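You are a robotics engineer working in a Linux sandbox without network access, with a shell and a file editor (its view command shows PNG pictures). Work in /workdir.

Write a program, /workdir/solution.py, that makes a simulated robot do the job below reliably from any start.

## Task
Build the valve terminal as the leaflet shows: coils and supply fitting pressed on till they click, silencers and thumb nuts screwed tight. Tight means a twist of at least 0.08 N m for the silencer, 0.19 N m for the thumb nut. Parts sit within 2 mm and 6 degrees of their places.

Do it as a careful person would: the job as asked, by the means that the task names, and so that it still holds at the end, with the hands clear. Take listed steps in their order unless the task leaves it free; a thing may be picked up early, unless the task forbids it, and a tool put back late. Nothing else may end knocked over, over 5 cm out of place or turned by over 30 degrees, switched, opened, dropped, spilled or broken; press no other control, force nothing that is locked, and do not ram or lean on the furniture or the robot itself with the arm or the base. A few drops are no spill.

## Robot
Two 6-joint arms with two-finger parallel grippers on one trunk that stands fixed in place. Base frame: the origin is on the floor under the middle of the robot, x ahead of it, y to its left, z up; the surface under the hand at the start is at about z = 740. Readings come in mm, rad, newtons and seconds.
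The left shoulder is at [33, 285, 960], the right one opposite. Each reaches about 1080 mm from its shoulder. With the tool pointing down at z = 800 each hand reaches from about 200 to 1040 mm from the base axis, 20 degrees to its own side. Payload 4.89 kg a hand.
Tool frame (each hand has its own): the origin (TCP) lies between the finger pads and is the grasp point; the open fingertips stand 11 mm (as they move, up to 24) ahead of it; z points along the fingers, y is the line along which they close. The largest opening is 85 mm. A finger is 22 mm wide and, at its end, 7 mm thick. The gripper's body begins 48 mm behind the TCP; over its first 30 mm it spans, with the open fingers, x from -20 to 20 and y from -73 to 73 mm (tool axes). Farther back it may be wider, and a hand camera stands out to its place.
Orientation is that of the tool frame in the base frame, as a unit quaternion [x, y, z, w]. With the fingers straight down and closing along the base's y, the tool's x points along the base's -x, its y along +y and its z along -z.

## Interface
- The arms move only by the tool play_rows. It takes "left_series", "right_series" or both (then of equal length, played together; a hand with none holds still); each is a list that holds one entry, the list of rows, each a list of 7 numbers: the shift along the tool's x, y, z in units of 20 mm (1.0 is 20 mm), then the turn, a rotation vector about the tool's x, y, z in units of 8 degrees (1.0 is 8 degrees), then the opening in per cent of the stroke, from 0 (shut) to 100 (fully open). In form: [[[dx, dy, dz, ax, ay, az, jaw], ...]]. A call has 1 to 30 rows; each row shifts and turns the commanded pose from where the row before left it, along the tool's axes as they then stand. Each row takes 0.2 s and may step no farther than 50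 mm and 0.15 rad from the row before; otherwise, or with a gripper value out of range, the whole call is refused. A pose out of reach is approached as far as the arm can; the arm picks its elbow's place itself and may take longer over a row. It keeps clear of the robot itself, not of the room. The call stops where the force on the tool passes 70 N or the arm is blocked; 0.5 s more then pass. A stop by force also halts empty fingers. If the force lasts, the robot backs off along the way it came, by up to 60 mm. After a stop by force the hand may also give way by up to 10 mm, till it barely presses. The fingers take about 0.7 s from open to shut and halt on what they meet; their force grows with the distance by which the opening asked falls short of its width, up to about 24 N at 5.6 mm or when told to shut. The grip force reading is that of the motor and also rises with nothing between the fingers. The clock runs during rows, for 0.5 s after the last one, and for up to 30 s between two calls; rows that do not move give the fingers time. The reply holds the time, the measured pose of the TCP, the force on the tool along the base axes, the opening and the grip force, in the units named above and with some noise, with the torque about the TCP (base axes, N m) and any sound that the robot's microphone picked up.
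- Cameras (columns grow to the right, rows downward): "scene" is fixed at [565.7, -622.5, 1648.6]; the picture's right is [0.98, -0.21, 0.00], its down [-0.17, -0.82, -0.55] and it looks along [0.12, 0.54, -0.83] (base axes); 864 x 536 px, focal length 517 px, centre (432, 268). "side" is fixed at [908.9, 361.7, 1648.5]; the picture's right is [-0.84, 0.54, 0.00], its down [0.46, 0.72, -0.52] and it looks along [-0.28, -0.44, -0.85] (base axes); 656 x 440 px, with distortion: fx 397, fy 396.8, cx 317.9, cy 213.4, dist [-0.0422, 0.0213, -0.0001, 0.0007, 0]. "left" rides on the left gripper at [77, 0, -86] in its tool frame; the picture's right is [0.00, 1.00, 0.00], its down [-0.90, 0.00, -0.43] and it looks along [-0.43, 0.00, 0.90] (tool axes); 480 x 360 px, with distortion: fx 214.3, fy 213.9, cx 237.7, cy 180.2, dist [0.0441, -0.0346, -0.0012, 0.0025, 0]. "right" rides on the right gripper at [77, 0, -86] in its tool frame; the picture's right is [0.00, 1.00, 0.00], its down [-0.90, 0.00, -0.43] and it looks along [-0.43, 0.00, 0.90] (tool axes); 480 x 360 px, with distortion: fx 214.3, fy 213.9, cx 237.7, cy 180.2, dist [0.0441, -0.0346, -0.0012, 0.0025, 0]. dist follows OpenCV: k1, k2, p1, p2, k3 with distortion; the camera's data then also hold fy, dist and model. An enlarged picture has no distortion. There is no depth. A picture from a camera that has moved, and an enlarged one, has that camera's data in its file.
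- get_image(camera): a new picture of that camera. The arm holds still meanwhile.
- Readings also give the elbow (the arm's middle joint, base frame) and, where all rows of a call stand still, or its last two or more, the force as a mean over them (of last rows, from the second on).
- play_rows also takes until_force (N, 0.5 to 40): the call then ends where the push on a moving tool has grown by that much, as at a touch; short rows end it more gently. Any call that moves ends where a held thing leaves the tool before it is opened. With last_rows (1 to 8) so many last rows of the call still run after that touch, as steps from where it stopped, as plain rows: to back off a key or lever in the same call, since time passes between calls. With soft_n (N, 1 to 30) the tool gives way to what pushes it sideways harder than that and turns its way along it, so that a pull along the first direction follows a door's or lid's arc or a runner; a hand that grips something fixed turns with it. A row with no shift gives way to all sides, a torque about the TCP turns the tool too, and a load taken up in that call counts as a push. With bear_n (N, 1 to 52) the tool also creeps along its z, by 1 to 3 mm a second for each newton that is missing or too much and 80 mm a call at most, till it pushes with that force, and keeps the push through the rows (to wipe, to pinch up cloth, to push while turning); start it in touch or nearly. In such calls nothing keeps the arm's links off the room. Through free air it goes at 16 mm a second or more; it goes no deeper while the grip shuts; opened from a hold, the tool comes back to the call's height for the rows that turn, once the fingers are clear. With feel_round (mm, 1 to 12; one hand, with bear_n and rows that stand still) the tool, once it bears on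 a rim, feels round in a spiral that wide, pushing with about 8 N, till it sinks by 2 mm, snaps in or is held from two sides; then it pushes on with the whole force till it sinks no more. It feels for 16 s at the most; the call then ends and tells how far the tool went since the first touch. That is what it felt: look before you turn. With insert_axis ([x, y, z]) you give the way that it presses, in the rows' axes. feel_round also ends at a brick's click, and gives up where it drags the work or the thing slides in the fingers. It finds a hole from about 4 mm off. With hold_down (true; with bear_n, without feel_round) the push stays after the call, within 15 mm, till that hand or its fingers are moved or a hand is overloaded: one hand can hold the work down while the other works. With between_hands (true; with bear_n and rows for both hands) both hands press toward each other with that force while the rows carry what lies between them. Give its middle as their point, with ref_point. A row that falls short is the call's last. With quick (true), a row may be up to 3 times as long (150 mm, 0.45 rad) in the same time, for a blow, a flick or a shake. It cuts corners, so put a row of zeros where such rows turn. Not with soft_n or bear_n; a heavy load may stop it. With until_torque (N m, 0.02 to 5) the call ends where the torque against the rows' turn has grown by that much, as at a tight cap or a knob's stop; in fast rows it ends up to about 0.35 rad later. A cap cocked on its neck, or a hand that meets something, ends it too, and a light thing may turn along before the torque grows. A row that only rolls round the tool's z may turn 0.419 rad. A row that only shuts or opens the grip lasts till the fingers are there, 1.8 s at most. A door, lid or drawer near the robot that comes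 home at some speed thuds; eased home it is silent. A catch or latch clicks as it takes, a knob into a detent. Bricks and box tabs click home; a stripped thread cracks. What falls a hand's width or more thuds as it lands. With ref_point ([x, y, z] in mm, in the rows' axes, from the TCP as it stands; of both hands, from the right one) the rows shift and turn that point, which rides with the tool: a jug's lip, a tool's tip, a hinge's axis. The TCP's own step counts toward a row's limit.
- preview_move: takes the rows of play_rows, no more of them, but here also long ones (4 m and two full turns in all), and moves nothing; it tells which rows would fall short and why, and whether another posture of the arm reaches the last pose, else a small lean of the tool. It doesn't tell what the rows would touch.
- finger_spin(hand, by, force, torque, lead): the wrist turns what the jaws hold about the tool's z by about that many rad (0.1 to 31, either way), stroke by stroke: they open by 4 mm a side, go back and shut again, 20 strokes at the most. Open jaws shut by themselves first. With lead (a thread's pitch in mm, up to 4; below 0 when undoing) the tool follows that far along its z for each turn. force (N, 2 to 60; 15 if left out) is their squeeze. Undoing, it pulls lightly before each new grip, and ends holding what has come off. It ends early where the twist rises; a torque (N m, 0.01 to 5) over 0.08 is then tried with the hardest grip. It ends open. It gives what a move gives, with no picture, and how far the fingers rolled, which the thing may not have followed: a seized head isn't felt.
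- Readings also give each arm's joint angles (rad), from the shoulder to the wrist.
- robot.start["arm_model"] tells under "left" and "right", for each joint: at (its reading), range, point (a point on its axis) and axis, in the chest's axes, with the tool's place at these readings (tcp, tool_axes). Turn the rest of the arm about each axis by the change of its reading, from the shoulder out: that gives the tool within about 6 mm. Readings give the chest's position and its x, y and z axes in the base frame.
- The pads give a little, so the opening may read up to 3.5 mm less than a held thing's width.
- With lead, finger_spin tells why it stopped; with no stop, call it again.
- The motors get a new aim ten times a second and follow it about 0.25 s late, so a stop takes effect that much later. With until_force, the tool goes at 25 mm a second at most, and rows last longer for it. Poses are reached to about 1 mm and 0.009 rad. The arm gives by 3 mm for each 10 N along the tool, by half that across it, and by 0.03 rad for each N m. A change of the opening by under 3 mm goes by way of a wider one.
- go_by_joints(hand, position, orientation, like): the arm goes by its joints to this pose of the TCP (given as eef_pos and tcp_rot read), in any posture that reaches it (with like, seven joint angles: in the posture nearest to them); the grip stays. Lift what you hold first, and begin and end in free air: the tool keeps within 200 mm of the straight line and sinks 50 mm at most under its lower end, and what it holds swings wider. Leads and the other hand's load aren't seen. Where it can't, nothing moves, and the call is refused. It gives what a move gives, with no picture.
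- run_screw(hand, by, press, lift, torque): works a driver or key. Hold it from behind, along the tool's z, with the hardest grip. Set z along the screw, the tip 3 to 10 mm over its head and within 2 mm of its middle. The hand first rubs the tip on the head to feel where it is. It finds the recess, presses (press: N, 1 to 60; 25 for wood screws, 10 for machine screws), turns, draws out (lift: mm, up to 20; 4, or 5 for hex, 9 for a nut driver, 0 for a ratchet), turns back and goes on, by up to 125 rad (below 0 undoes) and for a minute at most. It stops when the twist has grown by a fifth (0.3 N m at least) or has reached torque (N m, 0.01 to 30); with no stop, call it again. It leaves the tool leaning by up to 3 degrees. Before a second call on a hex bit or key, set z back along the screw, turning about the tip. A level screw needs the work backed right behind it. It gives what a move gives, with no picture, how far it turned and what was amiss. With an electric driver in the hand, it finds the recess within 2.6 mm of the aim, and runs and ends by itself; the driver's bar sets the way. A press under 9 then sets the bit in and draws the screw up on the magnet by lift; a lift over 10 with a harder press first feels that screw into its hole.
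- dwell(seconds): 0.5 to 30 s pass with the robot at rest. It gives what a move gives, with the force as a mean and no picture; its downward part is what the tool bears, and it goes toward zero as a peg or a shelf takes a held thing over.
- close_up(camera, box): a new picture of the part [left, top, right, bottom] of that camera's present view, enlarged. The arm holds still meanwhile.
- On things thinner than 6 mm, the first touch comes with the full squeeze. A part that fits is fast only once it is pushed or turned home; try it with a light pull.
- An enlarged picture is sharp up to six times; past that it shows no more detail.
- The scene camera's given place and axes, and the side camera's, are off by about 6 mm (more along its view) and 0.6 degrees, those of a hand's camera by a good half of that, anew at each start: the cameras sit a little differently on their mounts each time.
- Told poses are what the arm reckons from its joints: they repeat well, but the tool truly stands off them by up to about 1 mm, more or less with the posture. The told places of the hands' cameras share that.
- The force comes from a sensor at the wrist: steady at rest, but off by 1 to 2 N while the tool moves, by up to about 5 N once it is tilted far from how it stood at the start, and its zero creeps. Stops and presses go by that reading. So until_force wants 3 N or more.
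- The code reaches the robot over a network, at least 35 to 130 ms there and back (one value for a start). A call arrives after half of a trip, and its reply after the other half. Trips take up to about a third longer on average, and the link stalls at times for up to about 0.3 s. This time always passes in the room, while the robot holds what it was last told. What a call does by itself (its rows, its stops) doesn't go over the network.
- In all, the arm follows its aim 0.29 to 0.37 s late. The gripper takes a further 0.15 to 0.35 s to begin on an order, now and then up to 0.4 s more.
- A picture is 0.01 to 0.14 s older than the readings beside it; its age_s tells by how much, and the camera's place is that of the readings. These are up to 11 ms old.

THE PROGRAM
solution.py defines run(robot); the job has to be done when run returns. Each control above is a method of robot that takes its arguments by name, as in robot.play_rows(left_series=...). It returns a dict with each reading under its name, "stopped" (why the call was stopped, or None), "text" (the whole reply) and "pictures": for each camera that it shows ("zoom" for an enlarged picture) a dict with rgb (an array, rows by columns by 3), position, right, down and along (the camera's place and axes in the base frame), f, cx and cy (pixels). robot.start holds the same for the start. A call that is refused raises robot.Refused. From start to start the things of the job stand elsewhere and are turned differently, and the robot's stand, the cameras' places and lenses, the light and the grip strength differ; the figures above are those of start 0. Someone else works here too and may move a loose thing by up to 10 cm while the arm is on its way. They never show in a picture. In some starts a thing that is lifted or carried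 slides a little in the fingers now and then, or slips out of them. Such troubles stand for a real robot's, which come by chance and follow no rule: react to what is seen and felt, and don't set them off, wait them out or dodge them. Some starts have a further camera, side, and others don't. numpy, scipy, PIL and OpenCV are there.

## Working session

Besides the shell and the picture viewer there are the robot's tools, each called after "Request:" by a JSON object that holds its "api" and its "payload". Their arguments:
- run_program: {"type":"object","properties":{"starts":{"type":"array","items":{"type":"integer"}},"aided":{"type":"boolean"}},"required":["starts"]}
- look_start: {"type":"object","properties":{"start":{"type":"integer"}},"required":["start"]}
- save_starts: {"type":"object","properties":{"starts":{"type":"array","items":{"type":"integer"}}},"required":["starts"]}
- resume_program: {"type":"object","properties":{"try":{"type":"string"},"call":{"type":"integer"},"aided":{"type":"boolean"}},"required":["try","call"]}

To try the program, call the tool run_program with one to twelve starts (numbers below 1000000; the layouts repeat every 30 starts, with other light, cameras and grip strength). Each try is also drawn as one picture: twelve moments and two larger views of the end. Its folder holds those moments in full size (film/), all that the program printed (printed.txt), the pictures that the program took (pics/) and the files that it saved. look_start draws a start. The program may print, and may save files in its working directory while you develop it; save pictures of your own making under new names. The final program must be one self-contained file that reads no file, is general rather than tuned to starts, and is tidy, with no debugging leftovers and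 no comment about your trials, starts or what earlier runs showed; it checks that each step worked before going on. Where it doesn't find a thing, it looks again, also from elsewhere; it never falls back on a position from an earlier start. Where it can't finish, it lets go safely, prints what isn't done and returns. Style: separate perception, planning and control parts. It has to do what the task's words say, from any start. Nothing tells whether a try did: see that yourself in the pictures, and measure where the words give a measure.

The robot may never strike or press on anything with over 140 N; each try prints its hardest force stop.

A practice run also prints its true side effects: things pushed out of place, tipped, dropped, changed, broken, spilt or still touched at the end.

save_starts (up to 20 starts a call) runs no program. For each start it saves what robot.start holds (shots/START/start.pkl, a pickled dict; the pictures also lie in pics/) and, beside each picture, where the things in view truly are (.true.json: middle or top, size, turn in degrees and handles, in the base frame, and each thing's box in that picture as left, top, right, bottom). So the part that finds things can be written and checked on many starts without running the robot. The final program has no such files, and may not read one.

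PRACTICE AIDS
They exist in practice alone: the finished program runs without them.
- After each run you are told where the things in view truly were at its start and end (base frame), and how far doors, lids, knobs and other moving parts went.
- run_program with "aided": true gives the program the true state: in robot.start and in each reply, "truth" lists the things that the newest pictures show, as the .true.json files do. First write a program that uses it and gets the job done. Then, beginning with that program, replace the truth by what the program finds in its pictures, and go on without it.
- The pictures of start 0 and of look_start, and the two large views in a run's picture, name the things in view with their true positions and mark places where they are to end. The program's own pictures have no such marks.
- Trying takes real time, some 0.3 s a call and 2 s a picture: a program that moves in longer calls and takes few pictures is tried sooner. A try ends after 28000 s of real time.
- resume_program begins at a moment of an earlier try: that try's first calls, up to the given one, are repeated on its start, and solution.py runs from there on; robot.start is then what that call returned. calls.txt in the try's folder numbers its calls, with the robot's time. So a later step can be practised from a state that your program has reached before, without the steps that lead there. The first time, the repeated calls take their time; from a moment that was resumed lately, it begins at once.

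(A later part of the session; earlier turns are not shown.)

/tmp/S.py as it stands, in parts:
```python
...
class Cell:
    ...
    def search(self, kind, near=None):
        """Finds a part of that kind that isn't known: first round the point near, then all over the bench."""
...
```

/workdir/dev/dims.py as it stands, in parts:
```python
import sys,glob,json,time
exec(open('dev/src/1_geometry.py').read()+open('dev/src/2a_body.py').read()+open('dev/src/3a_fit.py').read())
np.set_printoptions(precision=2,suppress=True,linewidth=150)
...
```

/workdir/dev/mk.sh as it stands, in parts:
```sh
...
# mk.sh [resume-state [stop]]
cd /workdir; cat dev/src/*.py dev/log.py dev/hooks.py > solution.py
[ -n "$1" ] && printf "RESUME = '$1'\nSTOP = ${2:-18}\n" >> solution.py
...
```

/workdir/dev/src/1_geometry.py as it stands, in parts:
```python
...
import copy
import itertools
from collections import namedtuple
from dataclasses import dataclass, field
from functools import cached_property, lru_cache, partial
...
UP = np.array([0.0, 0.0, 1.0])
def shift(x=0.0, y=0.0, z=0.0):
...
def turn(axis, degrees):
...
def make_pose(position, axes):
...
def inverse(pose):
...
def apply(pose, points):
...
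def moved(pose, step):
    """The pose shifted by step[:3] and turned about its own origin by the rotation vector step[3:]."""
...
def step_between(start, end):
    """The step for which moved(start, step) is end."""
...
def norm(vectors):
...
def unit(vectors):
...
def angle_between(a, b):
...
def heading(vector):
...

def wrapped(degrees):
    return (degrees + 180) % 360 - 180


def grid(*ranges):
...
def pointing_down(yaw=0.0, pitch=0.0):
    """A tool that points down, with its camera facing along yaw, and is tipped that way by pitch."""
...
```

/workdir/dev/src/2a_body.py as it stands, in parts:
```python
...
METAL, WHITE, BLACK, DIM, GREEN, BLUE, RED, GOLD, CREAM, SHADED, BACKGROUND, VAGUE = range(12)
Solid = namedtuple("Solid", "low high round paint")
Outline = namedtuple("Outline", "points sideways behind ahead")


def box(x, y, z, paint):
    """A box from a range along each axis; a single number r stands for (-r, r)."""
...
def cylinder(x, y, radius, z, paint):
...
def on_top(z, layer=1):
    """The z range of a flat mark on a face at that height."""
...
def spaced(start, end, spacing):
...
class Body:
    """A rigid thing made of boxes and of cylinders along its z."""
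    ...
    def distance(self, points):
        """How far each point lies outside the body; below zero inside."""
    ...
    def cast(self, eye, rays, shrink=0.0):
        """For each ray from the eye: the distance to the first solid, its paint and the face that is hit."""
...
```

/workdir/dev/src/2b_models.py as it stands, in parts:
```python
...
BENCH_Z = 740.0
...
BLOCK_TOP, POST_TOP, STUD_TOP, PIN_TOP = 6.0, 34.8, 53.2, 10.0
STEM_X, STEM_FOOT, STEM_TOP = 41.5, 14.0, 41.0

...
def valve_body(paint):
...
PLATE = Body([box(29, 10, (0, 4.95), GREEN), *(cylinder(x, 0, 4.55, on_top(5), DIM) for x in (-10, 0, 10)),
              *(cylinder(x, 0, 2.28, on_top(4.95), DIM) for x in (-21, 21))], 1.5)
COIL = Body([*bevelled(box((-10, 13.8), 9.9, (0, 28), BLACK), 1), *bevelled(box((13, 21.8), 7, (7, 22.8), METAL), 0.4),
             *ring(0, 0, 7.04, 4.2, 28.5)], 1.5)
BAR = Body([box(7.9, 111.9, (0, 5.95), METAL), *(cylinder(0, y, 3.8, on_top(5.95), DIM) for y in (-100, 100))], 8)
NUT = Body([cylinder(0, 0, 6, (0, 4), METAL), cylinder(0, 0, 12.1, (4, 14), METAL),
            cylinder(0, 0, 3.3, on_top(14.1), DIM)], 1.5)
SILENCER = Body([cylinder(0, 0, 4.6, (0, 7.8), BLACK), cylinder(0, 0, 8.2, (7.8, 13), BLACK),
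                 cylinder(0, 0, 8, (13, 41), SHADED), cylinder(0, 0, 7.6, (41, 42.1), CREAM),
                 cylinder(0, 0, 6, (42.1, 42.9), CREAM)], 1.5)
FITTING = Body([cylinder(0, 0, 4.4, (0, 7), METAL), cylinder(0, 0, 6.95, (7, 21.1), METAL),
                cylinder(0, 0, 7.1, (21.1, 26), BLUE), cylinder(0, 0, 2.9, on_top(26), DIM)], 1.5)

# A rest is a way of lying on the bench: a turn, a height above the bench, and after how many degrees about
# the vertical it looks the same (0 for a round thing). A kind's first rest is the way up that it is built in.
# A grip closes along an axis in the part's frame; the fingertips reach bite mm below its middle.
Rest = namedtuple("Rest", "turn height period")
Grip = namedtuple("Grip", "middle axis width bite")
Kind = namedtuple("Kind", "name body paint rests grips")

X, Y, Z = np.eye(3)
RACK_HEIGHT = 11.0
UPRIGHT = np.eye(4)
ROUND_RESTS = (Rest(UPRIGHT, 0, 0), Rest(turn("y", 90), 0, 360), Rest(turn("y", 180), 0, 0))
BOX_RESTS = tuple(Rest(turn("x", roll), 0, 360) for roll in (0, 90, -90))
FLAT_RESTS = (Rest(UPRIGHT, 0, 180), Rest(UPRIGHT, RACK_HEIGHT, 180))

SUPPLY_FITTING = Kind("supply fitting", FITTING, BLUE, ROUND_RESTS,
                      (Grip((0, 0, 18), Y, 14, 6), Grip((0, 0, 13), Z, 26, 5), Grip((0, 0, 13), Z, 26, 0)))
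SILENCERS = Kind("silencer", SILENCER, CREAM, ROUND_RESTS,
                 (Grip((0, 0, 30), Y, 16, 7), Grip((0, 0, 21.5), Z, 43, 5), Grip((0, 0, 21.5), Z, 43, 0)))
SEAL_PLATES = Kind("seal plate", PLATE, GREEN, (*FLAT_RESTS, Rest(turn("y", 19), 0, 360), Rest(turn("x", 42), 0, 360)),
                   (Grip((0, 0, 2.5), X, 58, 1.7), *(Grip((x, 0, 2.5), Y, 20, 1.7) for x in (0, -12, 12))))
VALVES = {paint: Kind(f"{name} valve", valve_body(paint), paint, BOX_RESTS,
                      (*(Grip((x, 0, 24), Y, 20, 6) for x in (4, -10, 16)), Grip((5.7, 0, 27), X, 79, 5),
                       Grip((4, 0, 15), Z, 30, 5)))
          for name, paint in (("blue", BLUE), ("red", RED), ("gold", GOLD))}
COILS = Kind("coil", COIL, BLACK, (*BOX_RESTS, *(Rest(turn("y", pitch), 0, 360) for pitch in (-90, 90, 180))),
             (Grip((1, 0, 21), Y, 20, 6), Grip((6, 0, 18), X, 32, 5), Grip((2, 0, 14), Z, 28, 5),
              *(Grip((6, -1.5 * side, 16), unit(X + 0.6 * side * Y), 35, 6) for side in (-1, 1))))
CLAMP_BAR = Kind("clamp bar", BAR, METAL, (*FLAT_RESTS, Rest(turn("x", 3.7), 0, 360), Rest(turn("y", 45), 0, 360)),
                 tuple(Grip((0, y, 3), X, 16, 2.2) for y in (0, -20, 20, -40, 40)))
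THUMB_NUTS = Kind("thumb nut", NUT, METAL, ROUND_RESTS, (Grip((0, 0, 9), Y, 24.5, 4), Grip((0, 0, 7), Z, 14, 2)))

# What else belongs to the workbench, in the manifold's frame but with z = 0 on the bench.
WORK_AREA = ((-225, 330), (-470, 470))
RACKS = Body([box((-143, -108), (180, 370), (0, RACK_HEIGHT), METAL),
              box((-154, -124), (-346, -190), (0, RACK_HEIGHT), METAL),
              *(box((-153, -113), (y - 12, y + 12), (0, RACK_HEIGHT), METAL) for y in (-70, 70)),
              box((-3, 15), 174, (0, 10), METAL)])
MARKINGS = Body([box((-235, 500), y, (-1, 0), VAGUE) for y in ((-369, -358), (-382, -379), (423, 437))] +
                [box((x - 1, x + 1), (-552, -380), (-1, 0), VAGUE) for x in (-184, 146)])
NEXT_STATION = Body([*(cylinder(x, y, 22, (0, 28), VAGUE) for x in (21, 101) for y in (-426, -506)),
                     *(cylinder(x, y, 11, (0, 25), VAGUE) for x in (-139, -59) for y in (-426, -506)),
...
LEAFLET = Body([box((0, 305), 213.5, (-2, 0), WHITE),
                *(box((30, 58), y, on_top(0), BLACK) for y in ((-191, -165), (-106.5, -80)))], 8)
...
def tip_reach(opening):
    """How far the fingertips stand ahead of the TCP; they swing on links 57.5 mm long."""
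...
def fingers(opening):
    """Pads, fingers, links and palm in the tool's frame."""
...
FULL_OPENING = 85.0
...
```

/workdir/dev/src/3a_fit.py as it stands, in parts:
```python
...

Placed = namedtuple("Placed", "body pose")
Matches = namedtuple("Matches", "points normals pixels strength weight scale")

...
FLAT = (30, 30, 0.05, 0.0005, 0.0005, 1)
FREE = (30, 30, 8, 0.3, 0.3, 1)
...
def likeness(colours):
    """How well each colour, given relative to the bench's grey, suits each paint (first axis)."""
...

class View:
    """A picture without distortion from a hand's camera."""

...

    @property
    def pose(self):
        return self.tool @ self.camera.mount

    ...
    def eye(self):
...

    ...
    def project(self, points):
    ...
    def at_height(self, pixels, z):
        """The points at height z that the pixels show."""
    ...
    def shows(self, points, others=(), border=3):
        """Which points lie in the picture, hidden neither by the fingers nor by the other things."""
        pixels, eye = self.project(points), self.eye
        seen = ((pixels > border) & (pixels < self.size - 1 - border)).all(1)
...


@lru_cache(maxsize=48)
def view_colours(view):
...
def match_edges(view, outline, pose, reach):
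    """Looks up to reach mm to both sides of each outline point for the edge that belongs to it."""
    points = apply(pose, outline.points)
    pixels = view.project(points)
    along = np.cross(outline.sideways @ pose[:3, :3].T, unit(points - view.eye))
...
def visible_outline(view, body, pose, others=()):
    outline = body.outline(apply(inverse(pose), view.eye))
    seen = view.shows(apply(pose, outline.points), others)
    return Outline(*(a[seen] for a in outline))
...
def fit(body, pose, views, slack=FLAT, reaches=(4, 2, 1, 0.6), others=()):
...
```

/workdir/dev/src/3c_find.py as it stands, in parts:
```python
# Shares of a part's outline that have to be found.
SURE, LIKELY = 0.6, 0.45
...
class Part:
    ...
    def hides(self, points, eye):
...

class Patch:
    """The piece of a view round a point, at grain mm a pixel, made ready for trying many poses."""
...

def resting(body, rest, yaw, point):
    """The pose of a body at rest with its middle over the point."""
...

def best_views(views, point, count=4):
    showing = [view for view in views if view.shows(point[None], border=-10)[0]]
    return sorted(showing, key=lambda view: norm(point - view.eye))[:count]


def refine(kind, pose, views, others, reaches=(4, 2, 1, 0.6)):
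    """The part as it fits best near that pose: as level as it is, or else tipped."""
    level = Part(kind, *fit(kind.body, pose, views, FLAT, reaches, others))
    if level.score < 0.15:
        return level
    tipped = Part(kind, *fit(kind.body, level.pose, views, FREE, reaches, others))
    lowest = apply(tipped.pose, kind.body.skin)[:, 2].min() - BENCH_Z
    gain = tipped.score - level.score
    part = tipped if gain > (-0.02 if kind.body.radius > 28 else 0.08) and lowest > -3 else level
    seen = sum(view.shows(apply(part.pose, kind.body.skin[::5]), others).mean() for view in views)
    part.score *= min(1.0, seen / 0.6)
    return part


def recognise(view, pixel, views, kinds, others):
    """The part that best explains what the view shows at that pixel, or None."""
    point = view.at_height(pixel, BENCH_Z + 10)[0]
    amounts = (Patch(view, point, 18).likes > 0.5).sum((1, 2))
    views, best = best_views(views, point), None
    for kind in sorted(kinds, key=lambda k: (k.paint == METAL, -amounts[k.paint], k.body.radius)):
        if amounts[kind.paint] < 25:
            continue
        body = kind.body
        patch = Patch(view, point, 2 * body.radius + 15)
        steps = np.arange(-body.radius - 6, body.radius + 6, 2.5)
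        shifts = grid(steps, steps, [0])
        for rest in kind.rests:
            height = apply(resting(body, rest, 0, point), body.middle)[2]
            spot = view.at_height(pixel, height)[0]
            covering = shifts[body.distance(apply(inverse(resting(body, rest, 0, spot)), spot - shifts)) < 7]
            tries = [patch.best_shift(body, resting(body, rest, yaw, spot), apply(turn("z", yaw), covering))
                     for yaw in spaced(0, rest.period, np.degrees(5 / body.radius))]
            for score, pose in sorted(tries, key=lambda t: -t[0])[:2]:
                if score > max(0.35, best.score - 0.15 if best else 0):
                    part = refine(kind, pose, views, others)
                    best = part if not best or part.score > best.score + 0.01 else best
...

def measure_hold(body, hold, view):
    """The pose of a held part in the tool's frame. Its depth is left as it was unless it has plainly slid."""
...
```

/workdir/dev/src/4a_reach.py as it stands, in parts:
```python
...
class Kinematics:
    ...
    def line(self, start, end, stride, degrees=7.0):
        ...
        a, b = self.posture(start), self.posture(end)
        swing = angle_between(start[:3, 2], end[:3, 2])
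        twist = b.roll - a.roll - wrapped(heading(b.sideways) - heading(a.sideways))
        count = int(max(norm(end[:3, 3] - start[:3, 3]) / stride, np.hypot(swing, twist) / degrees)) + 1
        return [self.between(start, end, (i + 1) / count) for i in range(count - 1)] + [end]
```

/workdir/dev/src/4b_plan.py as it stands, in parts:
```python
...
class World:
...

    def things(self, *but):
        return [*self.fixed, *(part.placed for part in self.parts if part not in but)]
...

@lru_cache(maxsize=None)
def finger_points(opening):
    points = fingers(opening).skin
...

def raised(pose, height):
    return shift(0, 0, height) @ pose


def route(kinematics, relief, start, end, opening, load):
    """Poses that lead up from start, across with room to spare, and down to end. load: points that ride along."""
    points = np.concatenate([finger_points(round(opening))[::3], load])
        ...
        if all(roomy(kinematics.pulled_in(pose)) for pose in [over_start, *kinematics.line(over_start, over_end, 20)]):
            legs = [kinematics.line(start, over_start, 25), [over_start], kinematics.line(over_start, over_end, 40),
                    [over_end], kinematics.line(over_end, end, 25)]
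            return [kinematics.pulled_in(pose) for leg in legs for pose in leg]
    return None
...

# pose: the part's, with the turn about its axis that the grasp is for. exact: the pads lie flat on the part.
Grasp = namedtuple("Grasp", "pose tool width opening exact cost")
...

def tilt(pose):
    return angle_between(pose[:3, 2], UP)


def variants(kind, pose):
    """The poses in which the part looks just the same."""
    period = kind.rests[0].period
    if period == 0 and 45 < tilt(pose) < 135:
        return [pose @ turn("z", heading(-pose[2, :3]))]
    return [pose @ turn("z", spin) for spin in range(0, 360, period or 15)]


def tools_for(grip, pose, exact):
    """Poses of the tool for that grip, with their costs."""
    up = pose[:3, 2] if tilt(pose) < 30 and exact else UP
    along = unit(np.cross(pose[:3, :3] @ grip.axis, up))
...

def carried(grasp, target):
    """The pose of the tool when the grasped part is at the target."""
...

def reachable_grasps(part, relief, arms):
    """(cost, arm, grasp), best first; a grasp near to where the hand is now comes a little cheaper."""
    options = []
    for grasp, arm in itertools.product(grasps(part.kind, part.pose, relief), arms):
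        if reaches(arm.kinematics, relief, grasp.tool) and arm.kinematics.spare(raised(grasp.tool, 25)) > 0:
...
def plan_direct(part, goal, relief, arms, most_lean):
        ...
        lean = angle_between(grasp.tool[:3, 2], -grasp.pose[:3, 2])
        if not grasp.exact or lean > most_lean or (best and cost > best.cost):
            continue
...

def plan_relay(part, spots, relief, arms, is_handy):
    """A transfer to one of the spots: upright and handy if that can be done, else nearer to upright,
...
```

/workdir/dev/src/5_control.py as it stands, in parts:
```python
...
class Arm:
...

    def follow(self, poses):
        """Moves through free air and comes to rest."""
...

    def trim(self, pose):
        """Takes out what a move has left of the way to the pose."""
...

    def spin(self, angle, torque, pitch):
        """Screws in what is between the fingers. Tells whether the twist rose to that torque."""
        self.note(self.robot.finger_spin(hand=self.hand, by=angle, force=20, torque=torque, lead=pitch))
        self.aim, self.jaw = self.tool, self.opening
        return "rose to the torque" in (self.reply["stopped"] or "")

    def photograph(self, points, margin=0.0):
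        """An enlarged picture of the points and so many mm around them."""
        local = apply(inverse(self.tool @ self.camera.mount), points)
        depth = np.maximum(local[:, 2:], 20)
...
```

View /workdir/v/a.png

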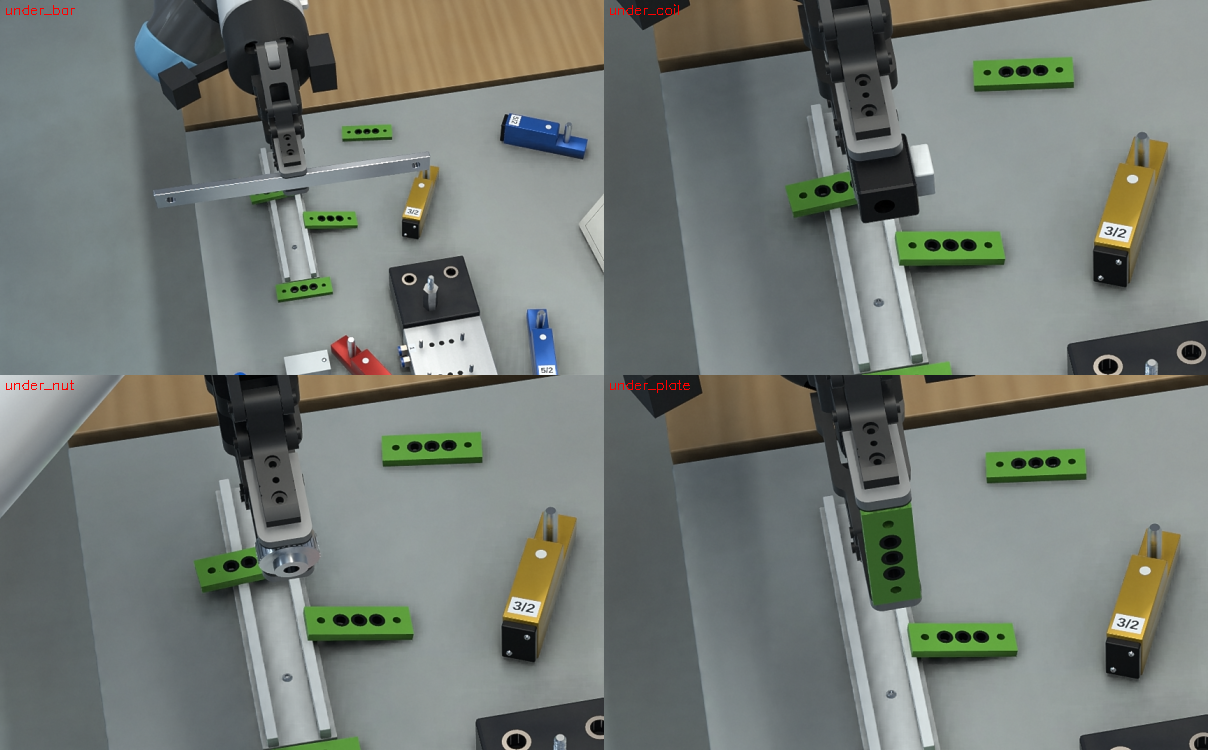

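```bash
cd /workdir; cp -r dev/src dev/src_010; python - <<'E'
import re
def edit(f, *pairs):
    s=open('dev/src/'+f).read()
    for a,b in pairs:
        if isinstance(a,tuple):
            i=s.index(a[0]); j=s.index(a[1],i) if a[1] else len(s); s=s[:i]+b+s[j:]
        else:
            assert s.count(a)==1,(f,a,s.count(a)); s=s.replace(a,b)
    open('dev/src/'+f,'w').write(s)
open('dev/ed.py','w').write('''def edit(f, *pairs):
    f = f if '/' in f else '/workdir/dev/src/' + f
    s=open(f).read()
    for a,b in pairs:
        if isinstance(a,tuple):
            i=s.index(a[0]); j=s.index(a[1],i) if a[1] else len(s); s=s[:i]+b+s[j:]
        else:
            assert s.count(a)==1,(f,a,s.count(a)); s=s.replace(a,b)
    open(f,'w').write(s)
''')
edit('1_geometry.py',
('def wrapped(', '''def tilt(pose):
    return angle_between(pose[:3, 2], UP)


def raised(pose, height):
    return shift(0, 0, height) @ pose


def swing(a, b, pivot=(0, 0, 0)):
    """The shortest turn about the pivot that takes direction a to direction b."""
    rotation = np.radians(angle_between(a, b)) * unit(np.cross(a, b))
    return moved(shift(*pivot), [0, 0, 0, *rotation]) @ inverse(shift(*pivot))


def wrapped('''))
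edit('2a_body.py',
('Outline = namedtuple("Outline", "points sideways behind ahead")\n','Outline = namedtuple("Outline", "points sideways behind ahead")\nPlaced = namedtuple("Placed", "body pose")\n'))
s=open('dev/src/2a_body.py').read()
open('dev/src/2a_body.py','w').write(s+'''def joined(things):
    """Things that stand square to the first of them, as one body."""
    first, solids = things[0], []
    for body, pose in things:
        offset = apply(inverse(first.pose), pose[:3, 3])
        solids += [solid._replace(low=solid.low + offset, high=solid.high + offset) for solid in body.solids]
    return Placed(Body(solids, first.body.spacing), first.pose)


''')
edit('2b_models.py',
('STEM_X, STEM_FOOT, STEM_TOP = 41.5, 14.0, 41.0','VALVE_X, STEM_X, STEM_FOOT, STEM_TOP = -0.7, 41.5, 14.0, 41.0'),
('cylinder(0, 0, 3.3, on_top(14.1), DIM)], 1.5)','cylinder(0, 0, 3.3, on_top(14.1), DIM), cylinder(0, 0, 3.3, (-0.02, 0.1), DIM)], 1.5)'),
(('# A rest is a way','# What else belongs'),'''# A rest is a way of lying on the bench: a turn, a height above the bench, and after how many degrees about
# the vertical it looks the same (0 for a round thing). A kind's first rest is the way up that it is built in.
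# In a slanted rest the part is propped up; without the prop it falls into its first rest.
# A grip closes along an axis in the part's frame; the fingertips reach bite mm below its middle.
# A part counts as found where the share "sure" of its outline shows.
Rest = namedtuple("Rest", "turn height period", defaults=(0.0, 360))
Grip = namedtuple("Grip", "middle axis width bite")
Kind = namedtuple("Kind", "name body paint sure rests grips")

X, Y, Z = np.eye(3)
RACK_HEIGHT = 11.0
UPRIGHT = np.eye(4)
ROUND_RESTS = (Rest(UPRIGHT, 0, 0), Rest(turn("y", 90)), Rest(turn("y", 180), 0, 0))
BOX_RESTS = tuple(Rest(turn("x", roll)) for roll in (0, 90, -90))
FLAT_RESTS = (Rest(UPRIGHT, 0, 180), Rest(UPRIGHT, RACK_HEIGHT, 180))

SUPPLY_FITTING = Kind("supply fitting", FITTING, BLUE, 0.58, ROUND_RESTS,
                      (Grip((0, 0, 18), Y, 14, 6), Grip((0, 0, 13), Z, 26, 5)))
SILENCERS = Kind("silencer", SILENCER, CREAM, 0.52, ROUND_RESTS,
                 (Grip((0, 0, 30), Y, 16, 7), Grip((0, 0, 17), Y, 16, 6), Grip((0, 0, 21.5), Z, 43, 5)))
SEAL_PLATES = Kind("seal plate", PLATE, GREEN, 0.65,
                   (*FLAT_RESTS, Rest(turn("y", 19)), Rest(turn("x", 42)), Rest(turn("x", 90))),
                   (Grip((0, 0, 2.5), X, 58, 1.7), *(Grip((x, 0, 2.5), Y, 20, 1.7) for x in (0, -12, 12)),
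                    Grip((0, 5, 2.5), Z, 5, 3)))
VALVES = {paint: Kind(f"{name} valve", valve_body(paint), paint, 0.6, BOX_RESTS,
                      (*(Grip((x, 0, 24), Y, 20, 6) for x in (4, -10, 16)), Grip((5.7, 0, 27), X, 79, 5),
                       *(Grip((x, 0, 15), Z, 30, 5) for x in (4, -12))))
          for name, paint in (("blue", BLUE), ("red", RED), ("gold", GOLD))}
COILS = Kind("coil", COIL, BLACK, 0.62, (*BOX_RESTS, *(Rest(turn("y", pitch)) for pitch in (-90, 90, 180))),
             (Grip((1, 0, 21), Y, 20, 6), Grip((6, 0, 18), X, 32, 5), Grip((2, 0, 14), Z, 28, 5),
              *(Grip((6, -1.5 * side, 16), unit(X + 0.6 * side * Y), 35, 6) for side in (-1, 1))))
CLAMP_BAR = Kind("clamp bar", BAR, METAL, 0.72,
                 (*FLAT_RESTS, Rest(turn("x", 3.7)), Rest(turn("y", 54)), Rest(turn("y", 90), 0, 180)),
                 (*(Grip((0, y, 3), X, 16, 2.2) for y in (0, -20, 20, -40, 40)),
                  *(Grip((-4, y, 3), Z, 6, 3) for y in (0, -30, 30))))
THUMB_NUTS = Kind("thumb nut", NUT, METAL, 0.72, ROUND_RESTS, (Grip((0, 0, 9), Y, 24.5, 4), Grip((0, 0, 7), Z, 14, 2)))


def resting(body, rest, yaw=0.0, point=(0, 0, 0)):
    """The pose of a body at rest with its middle over the point."""
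    pose = turn("z", yaw) @ rest.turn
    x, y, _ = point - apply(pose, body.middle)
    return shift(x, y, BENCH_Z + rest.height - apply(pose, body.skin)[:, 2].min()) @ pose


def variants(kind, pose):
    """The poses in which the part looks just the same."""
    period = kind.rests[0].period
    if period == 0 and 20 < tilt(pose) < 160:
        return [pose @ turn("z", heading(-pose[2, :3]))]
    return [pose @ turn("z", spin) for spin in range(0, 360, period or 15)]


'''),
('''[box((x - 1, x + 1), (-552, -380), (-1, 0), VAGUE) for x in (-184, 146)])''',
 '''[box((x - 1, x + 1), (-552, -380), (-1, 0), VAGUE) for x in (-184, 146)] +
                [box((-260, -228), 600, (-1, 0), VAGUE)])'''))
edit('3a_fit.py',
('Placed = namedtuple("Placed", "body pose")\n',''),
('class View:','''def first_hits(eye, rays, things, shrink=0.0):
    """For each ray from the eye: the distance to the first of the things, and its paint there."""
    depth, paint = np.full(len(rays), np.inf), np.full(len(rays), BACKGROUND)
    for body, pose in things:
        toward = apply(pose, body.middle) - eye
        near = toward @ toward - (rays @ toward) ** 2 < body.radius ** 2
        if near.any():
            hit, hit_paint, _ = body.cast(apply(inverse(pose), eye), rays[near] @ pose[:3, :3], shrink)
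            paint[near] = np.where(hit < depth[near], hit_paint, paint[near])
            depth[near] = np.minimum(hit, depth[near])
    return depth, paint


class View:'''),
(('        pixels, eye = self.project(points), self.eye','@lru_cache(maxsize=48)'),'''        pixels = self.project(points)
        seen = ((pixels > border) & (pixels < self.size - 1 - border)).all(1)
        rays, things = points[seen] - self.eye, [Placed(fingers(round(self.opening, 1)), self.tool), *others]
        seen[seen] = first_hits(self.eye, unit(rays), things, -0.5)[0] > norm(rays) - 2.5
        return seen


'''))
edit('3c_find.py',
(('# Shares of a part','    @property\n    def placed'),'''# Shares of an outline that have to be found.
SURE, LIKELY, POSSIBLE = 0.6, 0.45, 0.3

Spot = namedtuple("Spot", "size view pixel point")


@dataclass(eq=False)
class Part:
    """known: the pose holds; otherwise it is only where the part last was. fast: it is clicked or screwed in."""
    kind: Kind
    pose: np.ndarray
    score: float = 0.0
    known: bool = True
    fast: bool = False

    @property
    def sure(self):
        return self.score > self.kind.sure

    def update(self, seen):
        self.pose, self.score, self.known = seen.pose, seen.score, True

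'''),
('class Patch:','''@lru_cache(maxsize=4)
def template(body, eye):
    """Some points of the outline between unlike paints."""
    outline = body.outline(np.array(eye))
    chosen = np.flatnonzero(outline.behind != outline.ahead)
    return Outline(*(a[chosen[::1 + len(chosen) // 120]] for a in outline))


class Patch:'''),
(('        outline = body.outline(apply(inverse(pose), view.eye))\n        chosen','        points = apply(pose, outline.points)\n        pixels'),
 '        outline = template(body, tuple(np.round(apply(inverse(pose), view.eye))))\n'),
(('def resting(','def measure_hold'),'''def best_views(views, point, count=4):
    showing = [view for view in views if view.shows(point[None], border=-10)[0]]
    return sorted(showing, key=lambda view: norm(point - view.eye))[:count]


def in_sight(part, views, others):
    """The shares of the part that the views show, added up."""
    return sum(view.shows(apply(part.pose, part.kind.body.skin[::5]), others).mean() for view in views)


def settled(part, eye):
    """The pose, on the same line of sight, in which the part lies flat on the bench; None if it is far from that."""
    body, middle = part.kind.body, part.middle
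    pose = variants(part.kind, part.pose)[0]
    axis = np.abs(pose[2, :3]).argmax()
    up = pose[:3, axis] * np.sign(pose[2, axis])
    pose = swing(up, UP, middle) @ pose
    gap = apply(pose, body.skin)[:, 2].min() - BENCH_Z
    if angle_between(up, UP) > 25 or abs(gap) > 8:
        return None
    return shift(*(middle - eye) * gap / (eye - middle)[2]) @ pose


def refine(kind, pose, views, others, reaches=(4, 2, 1, 0.6)):
    """The part as it fits best near that pose: flat on the bench, as level as it is, or else tipped."""
    level = Part(kind, *fit(kind.body, pose, views, FLAT, reaches, others))
    if level.score < 0.15:
        return level
    small = kind.body.radius < 28
    tipped = Part(kind, *fit(kind.body, level.pose, views, FREE, reaches, others))
    sunk = apply(tipped.pose, kind.body.skin)[:, 2].min() < BENCH_Z - 3
    choices = [(0.0, level), (-1.0 if sunk else -0.08 if small and len(views) == 1 else 0.02, tipped)]
    flat = settled(tipped, views[0].eye)
    if flat is not None:
        choices.append((0.08 if small else 0.0, Part(kind, *fit(kind.body, flat, views, FLAT, reaches[-3:], others))))
    _, part = max(choices, key=lambda choice: choice[0] + choice[1].score)
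    part.score *= min(1.0, in_sight(part, views, others) / 0.6)
    return part


def matching_poses(patch, body, frame, rest):
    """(score, pose), best first, for the body lying in that way on the frame's xy plane and covering its origin."""
    centred = rest.turn @ shift(*-body.middle)
    x, y, _ = np.abs(apply(centred, body.corners)).max(0) + 6
    shifts = grid(np.arange(-x, x, 2.5), np.arange(-y, y, 2.5), [0])
    spins = [frame @ turn("z", yaw) for yaw in spaced(0, rest.period, np.degrees(5 / body.radius))]
    return sorted((patch.best_shift(body, spun @ centred, shifts @ spun[:3, :3].T) for spun in spins),
                  key=lambda match: -match[0])


def paint_amounts(spot):
    return (Patch(spot.view, spot.point, 18).likes > 0.5).sum((1, 2))


def recognise(spot, views, kinds, others):
    """The part at rest on the bench that best explains the spot, or None."""
    amounts, views, best = paint_amounts(spot), best_views(views, spot.point), None
    for kind in sorted(kinds, key=lambda k: (k.paint == METAL, -amounts[k.paint], k.body.radius)):
        if amounts[kind.paint] < 25:
            continue
        body = kind.body
        patch = Patch(spot.view, spot.point, 2 * body.radius + 15)
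        for rest in kind.rests:
            point = spot.view.at_height(spot.pixel, apply(resting(body, rest), body.middle)[2])[0]
            for score, pose in matching_poses(patch, body, shift(*point), rest)[:2]:
                if score > max(0.35, best.score - 0.15 if best else 0):
                    part = refine(kind, pose, views, others)
                    best = part if not best or part.score > best.score + 0.01 else best
            if best and best.score > best.kind.sure + 0.18:
                break
        if best and best.sure:
            break
    return best


def aspects(kind):
    """Ways of lying that together show the part from every side that can face up."""
    for pitch in range(0, round(max(tilt(rest.turn) for rest in kind.rests)) + 19, 18):
        for spin in spaced(0, kind.rests[0].period, 20 / max(np.sin(np.radians(pitch)), 0.01)) if pitch <= 180 else ():
            rest = Rest(turn("y", pitch) @ turn("z", spin - 10))
            if np.ptp(apply(rest.turn, kind.body.corners)[:, 2]) < 150:
                yield rest


def recognise_tumbled(spot, views, kind, others):
    """The part, turned in any way and at any height, that best explains the spot in two views, or None."""
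    body, toward = kind.body, unit(spot.view.eye - spot.point)
    second = [view for view in best_views(views, spot.point) if view is not spot.view]
    if not second:
        return None
    patch, check = (Patch(view, spot.point, 2 * body.radius + 30) for view in (spot.view, second[0]))
    frame, depths = shift(*spot.point) @ swing(UP, toward), np.outer(np.arange(-30, 60, 3), toward)
    matches = sorted((match for rest in aspects(kind) for match in matching_poses(patch, body, frame, rest)[:3]),
                     key=lambda match: -match[0])[:60]
    checked = sorted(((score, *check.best_shift(body, pose, depths)) for score, pose in matches),
                     key=lambda match: -match[0] - match[1])[:8]
    parts = [refine(kind, fit(body, pose, views, FREE, (5, 3), others)[0], views, others) for _, _, pose in checked]
    return max((part for part in parts if not overlaps(part, others)), key=lambda part: part.score, default=None)


def silhouette(view, things):
    mask = np.zeros(view.size[::-1], np.uint8)
    for body, pose in things:
        for low, high in zip(body.low - 1.5, body.high + 1.5):
            points = apply(pose, grid(*(np.linspace(a, b, 2 + int((b - a) / 40)) for a, b in zip(low, high))))
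            points = points[apply(inverse(view.pose), points)[:, 2] > 20]
            if len(points) > 2:
                cv2.fillConvexPoly(mask, cv2.convexHull(np.int32(np.round(view.project(points)))), 1)
    return cv2.dilate(mask, disc(2)) > 0


def pixels_per_mm(view):
    return view.f / norm(view.at_height(view.size / 2, BENCH_Z)[0] - view.eye)


def spots_in(view, mask, smallest, things=()):
    """The middles of the mask's patches, each with a point a little above the bench or the things."""
    scale, spots = pixels_per_mm(view), []
    depth = cv2.distanceTransform(np.pad(mask, 1), cv2.DIST_L2, 3)[1:-1, 1:-1].copy() / np.float32(scale)
    while depth.max() > smallest:
        _, size, _, pixel = cv2.minMaxLoc(depth)
        cv2.circle(depth, pixel, round(24 * scale), 0, -1)
        ray = unit(view.at_height(pixel, BENCH_Z) - view.eye)
        point = view.at_height(pixel, 10 + max(BENCH_Z, view.eye[2] + ray[0, 2] * first_hits(view.eye, ray, things)[0][0]))
        if view.shows(point)[0]:
            spots.append(Spot(size, view, np.array(pixel, float), point[0]))
    return spots


def bench_spots(view, things):
    """Spots amid edges that belong to none of the things."""
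    scale = pixels_per_mm(view)
    contrast, _ = gradients(cv2.GaussianBlur(view.colours, (0, 0), 0.5 * scale))
    edges = (contrast * max(1, scale / 1.5) > 0.05) & ~silhouette(view, things)
    return spots_in(view, cv2.morphologyEx(np.uint8(edges), cv2.MORPH_CLOSE, disc(9 * scale)), 3)


def miscoloured_spots(view, things):
    """Spots where the things don't show the paint that they have there."""
    rows, columns = np.mgrid[:view.size[1]:2, :view.size[0]:2]
    rays = unit(view.at_height(np.c_[columns.ravel(), rows.ravel()], BENCH_Z) - view.eye)
    paint = np.reshape([first_hits(view.eye, some, things)[1] for some in np.split(rays, len(rows))], rows.shape)
    odd = (likeness(view.colours)[paint % VAGUE, rows, columns] < 0.3) & (paint != VAGUE)
    odd = cv2.morphologyEx(np.uint8(odd), cv2.MORPH_OPEN, np.ones((2, 2)))
    odd = cv2.resize(cv2.morphologyEx(odd, cv2.MORPH_CLOSE, disc(2)), tuple(view.size), interpolation=cv2.INTER_NEAREST)
    return spots_in(view, odd, 2.2, things)


def worthwhile(spots, bench):
    """Those of the spots that lie in the work area, the largest first."""
    return sorted((spot for spot in spots if WORK_AREA.distance(apply(inverse(bench), [spot.point]))[0] < 0),
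                  key=lambda spot: -spot.size)


def overlaps(part, things):
    skin = apply(part.pose, 0.6 * part.kind.body.skin + 0.4 * part.kind.body.middle)
    return (skin[:, 2].min() < BENCH_Z - 3 or
            any(np.mean(body.distance(apply(inverse(pose), skin)) < 0) > 0.3 for body, pose in things))


def find_parts(views, wanted, known, bench):
    """Looks on the bench for the wanted kinds (one entry for each part) where the known things don't explain the
    views. Parts that are only likely fill the entries that sure ones leave."""
    wanted, found, doubtful = list(wanted), [], []

    def things():
        return [*known, *(part.placed for part in found)]

    def take(part):
        if any(kind is part.kind for kind in wanted) and not overlaps(part, things()):
            wanted.pop([kind is part.kind for kind in wanted].index(True))
            found.append(part)

    for spot in worthwhile([spot for view in views for spot in bench_spots(view, known)], bench):
        covered, tried = (sum(part.hides(spot.point[None], spot.view.eye) for part in some) for some in (found, doubtful))
        if wanted and not covered and tried < 2:
            part = recognise(spot, views, {kind.name: kind for kind in wanted}.values(), things())
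            if part and part.sure:
                take(part)
            elif part and part.score > LIKELY:
                doubtful.append(part)
    for part in sorted(doubtful, key=lambda p: p.kind.sure - p.score):
        take(part)
    return found


def find_tumbled(views, kind, known, bench):
    """Looks for a part that lies on the known things or leans on them. Returns the likeliest, or None."""
    plain = [thing for thing in known if thing.body is not LEAFLET]
    spots = worthwhile([spot for view in views for spot in bench_spots(view, known) + miscoloured_spots(view, plain)], bench)
    best = None
    for spot in [spot for spot in spots if paint_amounts(spot)[kind.paint] >= 15][:5]:
        part = recognise_tumbled(spot, views, kind, known)
        best = part if part and (not best or part.score > best.score) else best
        if best and best.score > kind.sure + 0.05:
            break
    return best


'''))
edit('2b_models.py',('WORK_AREA = ((-225, 330), (-470, 470))','WORK_AREA = Body([box((-225, 330), 470, (-10, 110), VAGUE)])'))
edit('4b_plan.py',
(('    def things(self','@lru_cache(maxsize=None)\ndef finger_points'),'''    def placed_parts(self, *but):
        return [part.placed for part in self.parts if part.known and part not in but]

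    def things(self, *but):
        return self.fixed + self.placed_parts(*but)

    def relief(self, *but):
        return Relief(self.bench, self.placed_parts(*but), self.ground)


'''),
('def raised(pose, height):\n    return shift(0, 0, height) @ pose\n\n\n',''),
('''    """Poses that lead up from start, across with room to spare, and down to end. load: points that ride along."""''',
 '''    """Poses that lead up from start and across, with room to spare, to over end. load: points that ride along."""'''),
('''            legs = [kinematics.line(start, over_start, 25), [over_start], kinematics.line(over_start, over_end, 40),
                    [over_end], kinematics.line(over_end, end, 25)]
''','''            legs = [kinematics.line(start, over_start, 25), [over_start], kinematics.line(over_start, over_end, 40)]
'''),
(('# pose: the part\'s, with','def carried('),'''# pose: the part's once the fingers are shut, with the turn about its axis that the grasp is for.
# exact: the pads come down flat on the part; otherwise they turn it as they shut.
Grasp = namedtuple("Grasp", "pose tool width opening exact cost")
Transfer = namedtuple("Transfer", "arm grasp target final cost")


def tools_for(grip, pose, rough):
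    """Poses of the tool for that grip, with their costs; rough ones are off its middle or shallow."""
    axis = pose[:3, :3] @ grip.axis
    along = unit(np.cross(axis, pose[:3, 2] if tilt(pose) < 30 else UP))
    frame = make_pose(apply(pose, grip.middle), np.c_[along, axis, np.cross(along, axis)])
    offsets, bites = ((0, -6, 6), {grip.bite, min(grip.bite, 2.2)}) if rough else ((0,), (grip.bite,))
    for side, pitch, offset, bite in itertools.product((0, 180), range(-60, 61, 10), offsets, bites):
        pad_depth = 5 + 6 * (abs(np.sin(np.radians(pitch))) + np.cos(np.radians(pitch)))
        tool = frame @ shift(offset, 0, pad_depth - bite) @ pointing_down(side, pitch)
        if tilt(tool) > 118:
            cost = 0.4 * (180 - tilt(tool)) + 3 * abs(offset) + 5 * (grip.bite - bite)
            yield tool @ shift(0, 0, 11 - tip_reach(grip.width)), cost


def ways_to_shut(grip, pose, rough):
    """The part's poses once the fingers are shut, each with the mm of extra opening that it takes:
    for fingers that lean with the part, and for level ones."""
    axis = pose[:3, :3] @ grip.axis
    if abs(axis[2]) < 0.5 and (rough or grip.axis.max() == 1):
        yield pose, 0.0
    if rough and 0.15 < abs(axis[2]) < 0.8:
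        yield swing(axis, axis * (1, 1, 0), apply(pose, grip.middle)) @ pose, 8 * abs(axis[2])


def grasps(kind, pose, relief, rough):
    """All grasps of a part at that pose for which the fingers have room."""
    for variant, (rank, grip) in itertools.product(variants(kind, pose), enumerate(kind.grips)):
        for held, extra in ways_to_shut(grip, variant, rough):
            exact = not extra and grip.axis.max() == 1
            for tool, cost in tools_for(grip, held, rough):
                for crowding, (gap, margin) in enumerate(((7, 5), (5, 3), (3.5, 2), (2.5, 1))):
                    opening = min(FULL_OPENING, grip.width + extra + 2 * gap)
                    if relief.clears(tool, opening, margin) and relief.clears(tool, grip.width, margin):
                        cost += 4 * rank + 3 * crowding ** 2 + 20 * (not exact)
                        yield Grasp(held, tool, grip.width, opening, exact, cost)
                        break


'''),
('def reachable_grasps(part, relief, arms):','def reachable_grasps(part, relief, arms, rough=False):'),
('grasps(part.kind, part.pose, relief), arms)','grasps(part.kind, part.pose, relief, rough), arms)'),
('if not grasp.exact or lean > most_lean','if lean > most_lean'),
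(('def plan_relay(',None),'''def leads_to(grasp, target):
    """Whether the hand stays above the bench when it puts the part down like that."""
    tool = carried(grasp, target)
    return tilt(tool) > 118 and apply(tool, finger_points(round(grasp.width + 6)))[:, 2].min() > BENCH_Z - 1.5


def can_be_raised(part, relief, arms):
    """Whether a hand can turn the part into a rest that is nearer to upright."""
    targets = [resting(part.kind.body, rest) for rest in part.kind.rests if tilt(rest.turn) < tilt(part.pose) - 30]
    return any(leads_to(grasp, target) and reaches(arm.kinematics, relief, raised(grasp.tool, 25), 30)
               for _, arm, grasp in reachable_grasps(part, relief, arms) for target in targets)


def plan_relay(part, spots, relief, arms, is_handy):
    """A transfer to one of the spots: upright and handy if that can be done, else in a rest from which the next
    transfer can raise the part, else just as it hangs. None if there is none."""
    kind, body = part.kind, part.kind.body
    options = reachable_grasps(part, relief, arms, rough=True)
    rests = sorted((rest for rest in kind.rests if not rest.height), key=lambda rest: tilt(rest.turn))
    as_it_hangs = [Rest(make_pose((0, 0, 0), grasp.pose[:3, :3])) for _, _, grasp in options[:1]]
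    for number, rest in enumerate(rests + as_it_hangs):
        turns = [resting(body, rest, yaw) for yaw in range(0, 360, 30)]

        @lru_cache(maxsize=None)
        def suits(spot_number, turn_number):
            there = Part(kind, shift(*spots[spot_number][0][:2]) @ turns[turn_number])
            if relief.headroom(apply(there.pose, body.skin), 10) < -0.5:
                return False
            if number == 0:
                return bool(is_handy(there))
            return number == len(rests) or tilt(rest.turn) < 80 or can_be_raised(there, relief, arms)

        fitting = itertools.islice((option for option in options if leads_to(option[2], turns[0])), 40)
        for (cost, arm, grasp), (spot_number, (spot, _)) in sorted(
                itertools.product(fitting, enumerate(spots)), key=lambda option: option[0][0] + option[1][1][1]):
            targets = [shift(*spot[:2]) @ pose for pose in turns]
            for turn_number in np.argsort([strain(arm.kinematics, carried(grasp, target)) for target in targets]):
                tool = carried(grasp, targets[turn_number])
                if (reaches(arm.kinematics, relief, tool, 20) and relief.clears(tool, grasp.width + 6, 5) and
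                        suits(spot_number, turn_number)):
                    return Transfer(arm, grasp, targets[turn_number], False, cost)
    return None


def plan_set_down(part, hold, arm, spots, relief):
    """Where to put a part that is held but can't be built in: upright if that can be done, else as it hangs."""
    axes = make_pose((0, 0, 0), part.pose[:3, :3])
    for way_up, (spot, _), yaw in itertools.product((swing(axes[:3, 2], UP) @ axes, axes), spots,
                                                    (0, 30, -30, 60, -60, 90, -90)):
        target = resting(part.kind.body, Rest(way_up), yaw, spot)
        tool = target @ inverse(hold)
        if (reaches(arm.kinematics, relief, tool, 20) and relief.clears(raised(tool, 2), arm.opening + 8, 5) and
                relief.headroom(apply(target, part.kind.body.skin), 10) > -0.5):
            return target
    return None


'''))
edit('4a_reach.py',('''        swing = angle_between(start[:3, 2], end[:3, 2])''','''        lean = angle_between(start[:3, 2], end[:3, 2])'''),('np.hypot(swing, twist)','np.hypot(lean, twist)'))
edit('5_control.py',
(('    def follow(self','    def trim('),'''    def follow(self, poses, **options):
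        """Moves through free air and comes to rest."""
        stopped = self.play([*poses, poses[-1]], **options)
        self.aim = self.tool
        error = step_between(self.tool, poses[-1])
        if stopped or norm(error[:3]) > 8 or norm(error[3:]) > 0.06:
            raise Trouble(f"the {self.hand} hand didn't get to its place ({stopped or 'it fell short'})")

    def go(self, pose, stride=40.0, **options):
        self.follow([self.kinematics.pulled_in(p) for p in self.kinematics.line(self.aim, pose, stride)], **options)

'''),
(('    def spin(','    def photograph('),'''    def spin(self, angle, torque, pitch):
        """Screws in what is between the fingers. Returns the twist that stopped it, or 0."""
        self.note(self.robot.finger_spin(hand=self.hand, by=angle, force=20, torque=torque, lead=pitch))
        self.aim, self.jaw = self.tool, self.opening
        reason = self.reply["stopped"] or ""
        slipped = re.search(r"at about (\\d+\\.?\\d*) N m", reason)
        return torque if "rose to the torque" in reason else float(slipped[1]) if slipped else 0.0

'''))
edit('1_geometry.py',('import itertools\n','import itertools\nimport re\n'))
E
grep -n "tilt\b" dev/src/4b_plan.py | head -3
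```

```text
114:    along = unit(np.cross(axis, pose[:3, 2] if tilt(pose) < 30 else UP))
120:        if tilt(tool) > 118:
121:            cost = 0.4 * (180 - tilt(tool)) + 3 * abs(offset) + 5 * (grip.bite - bite)
```

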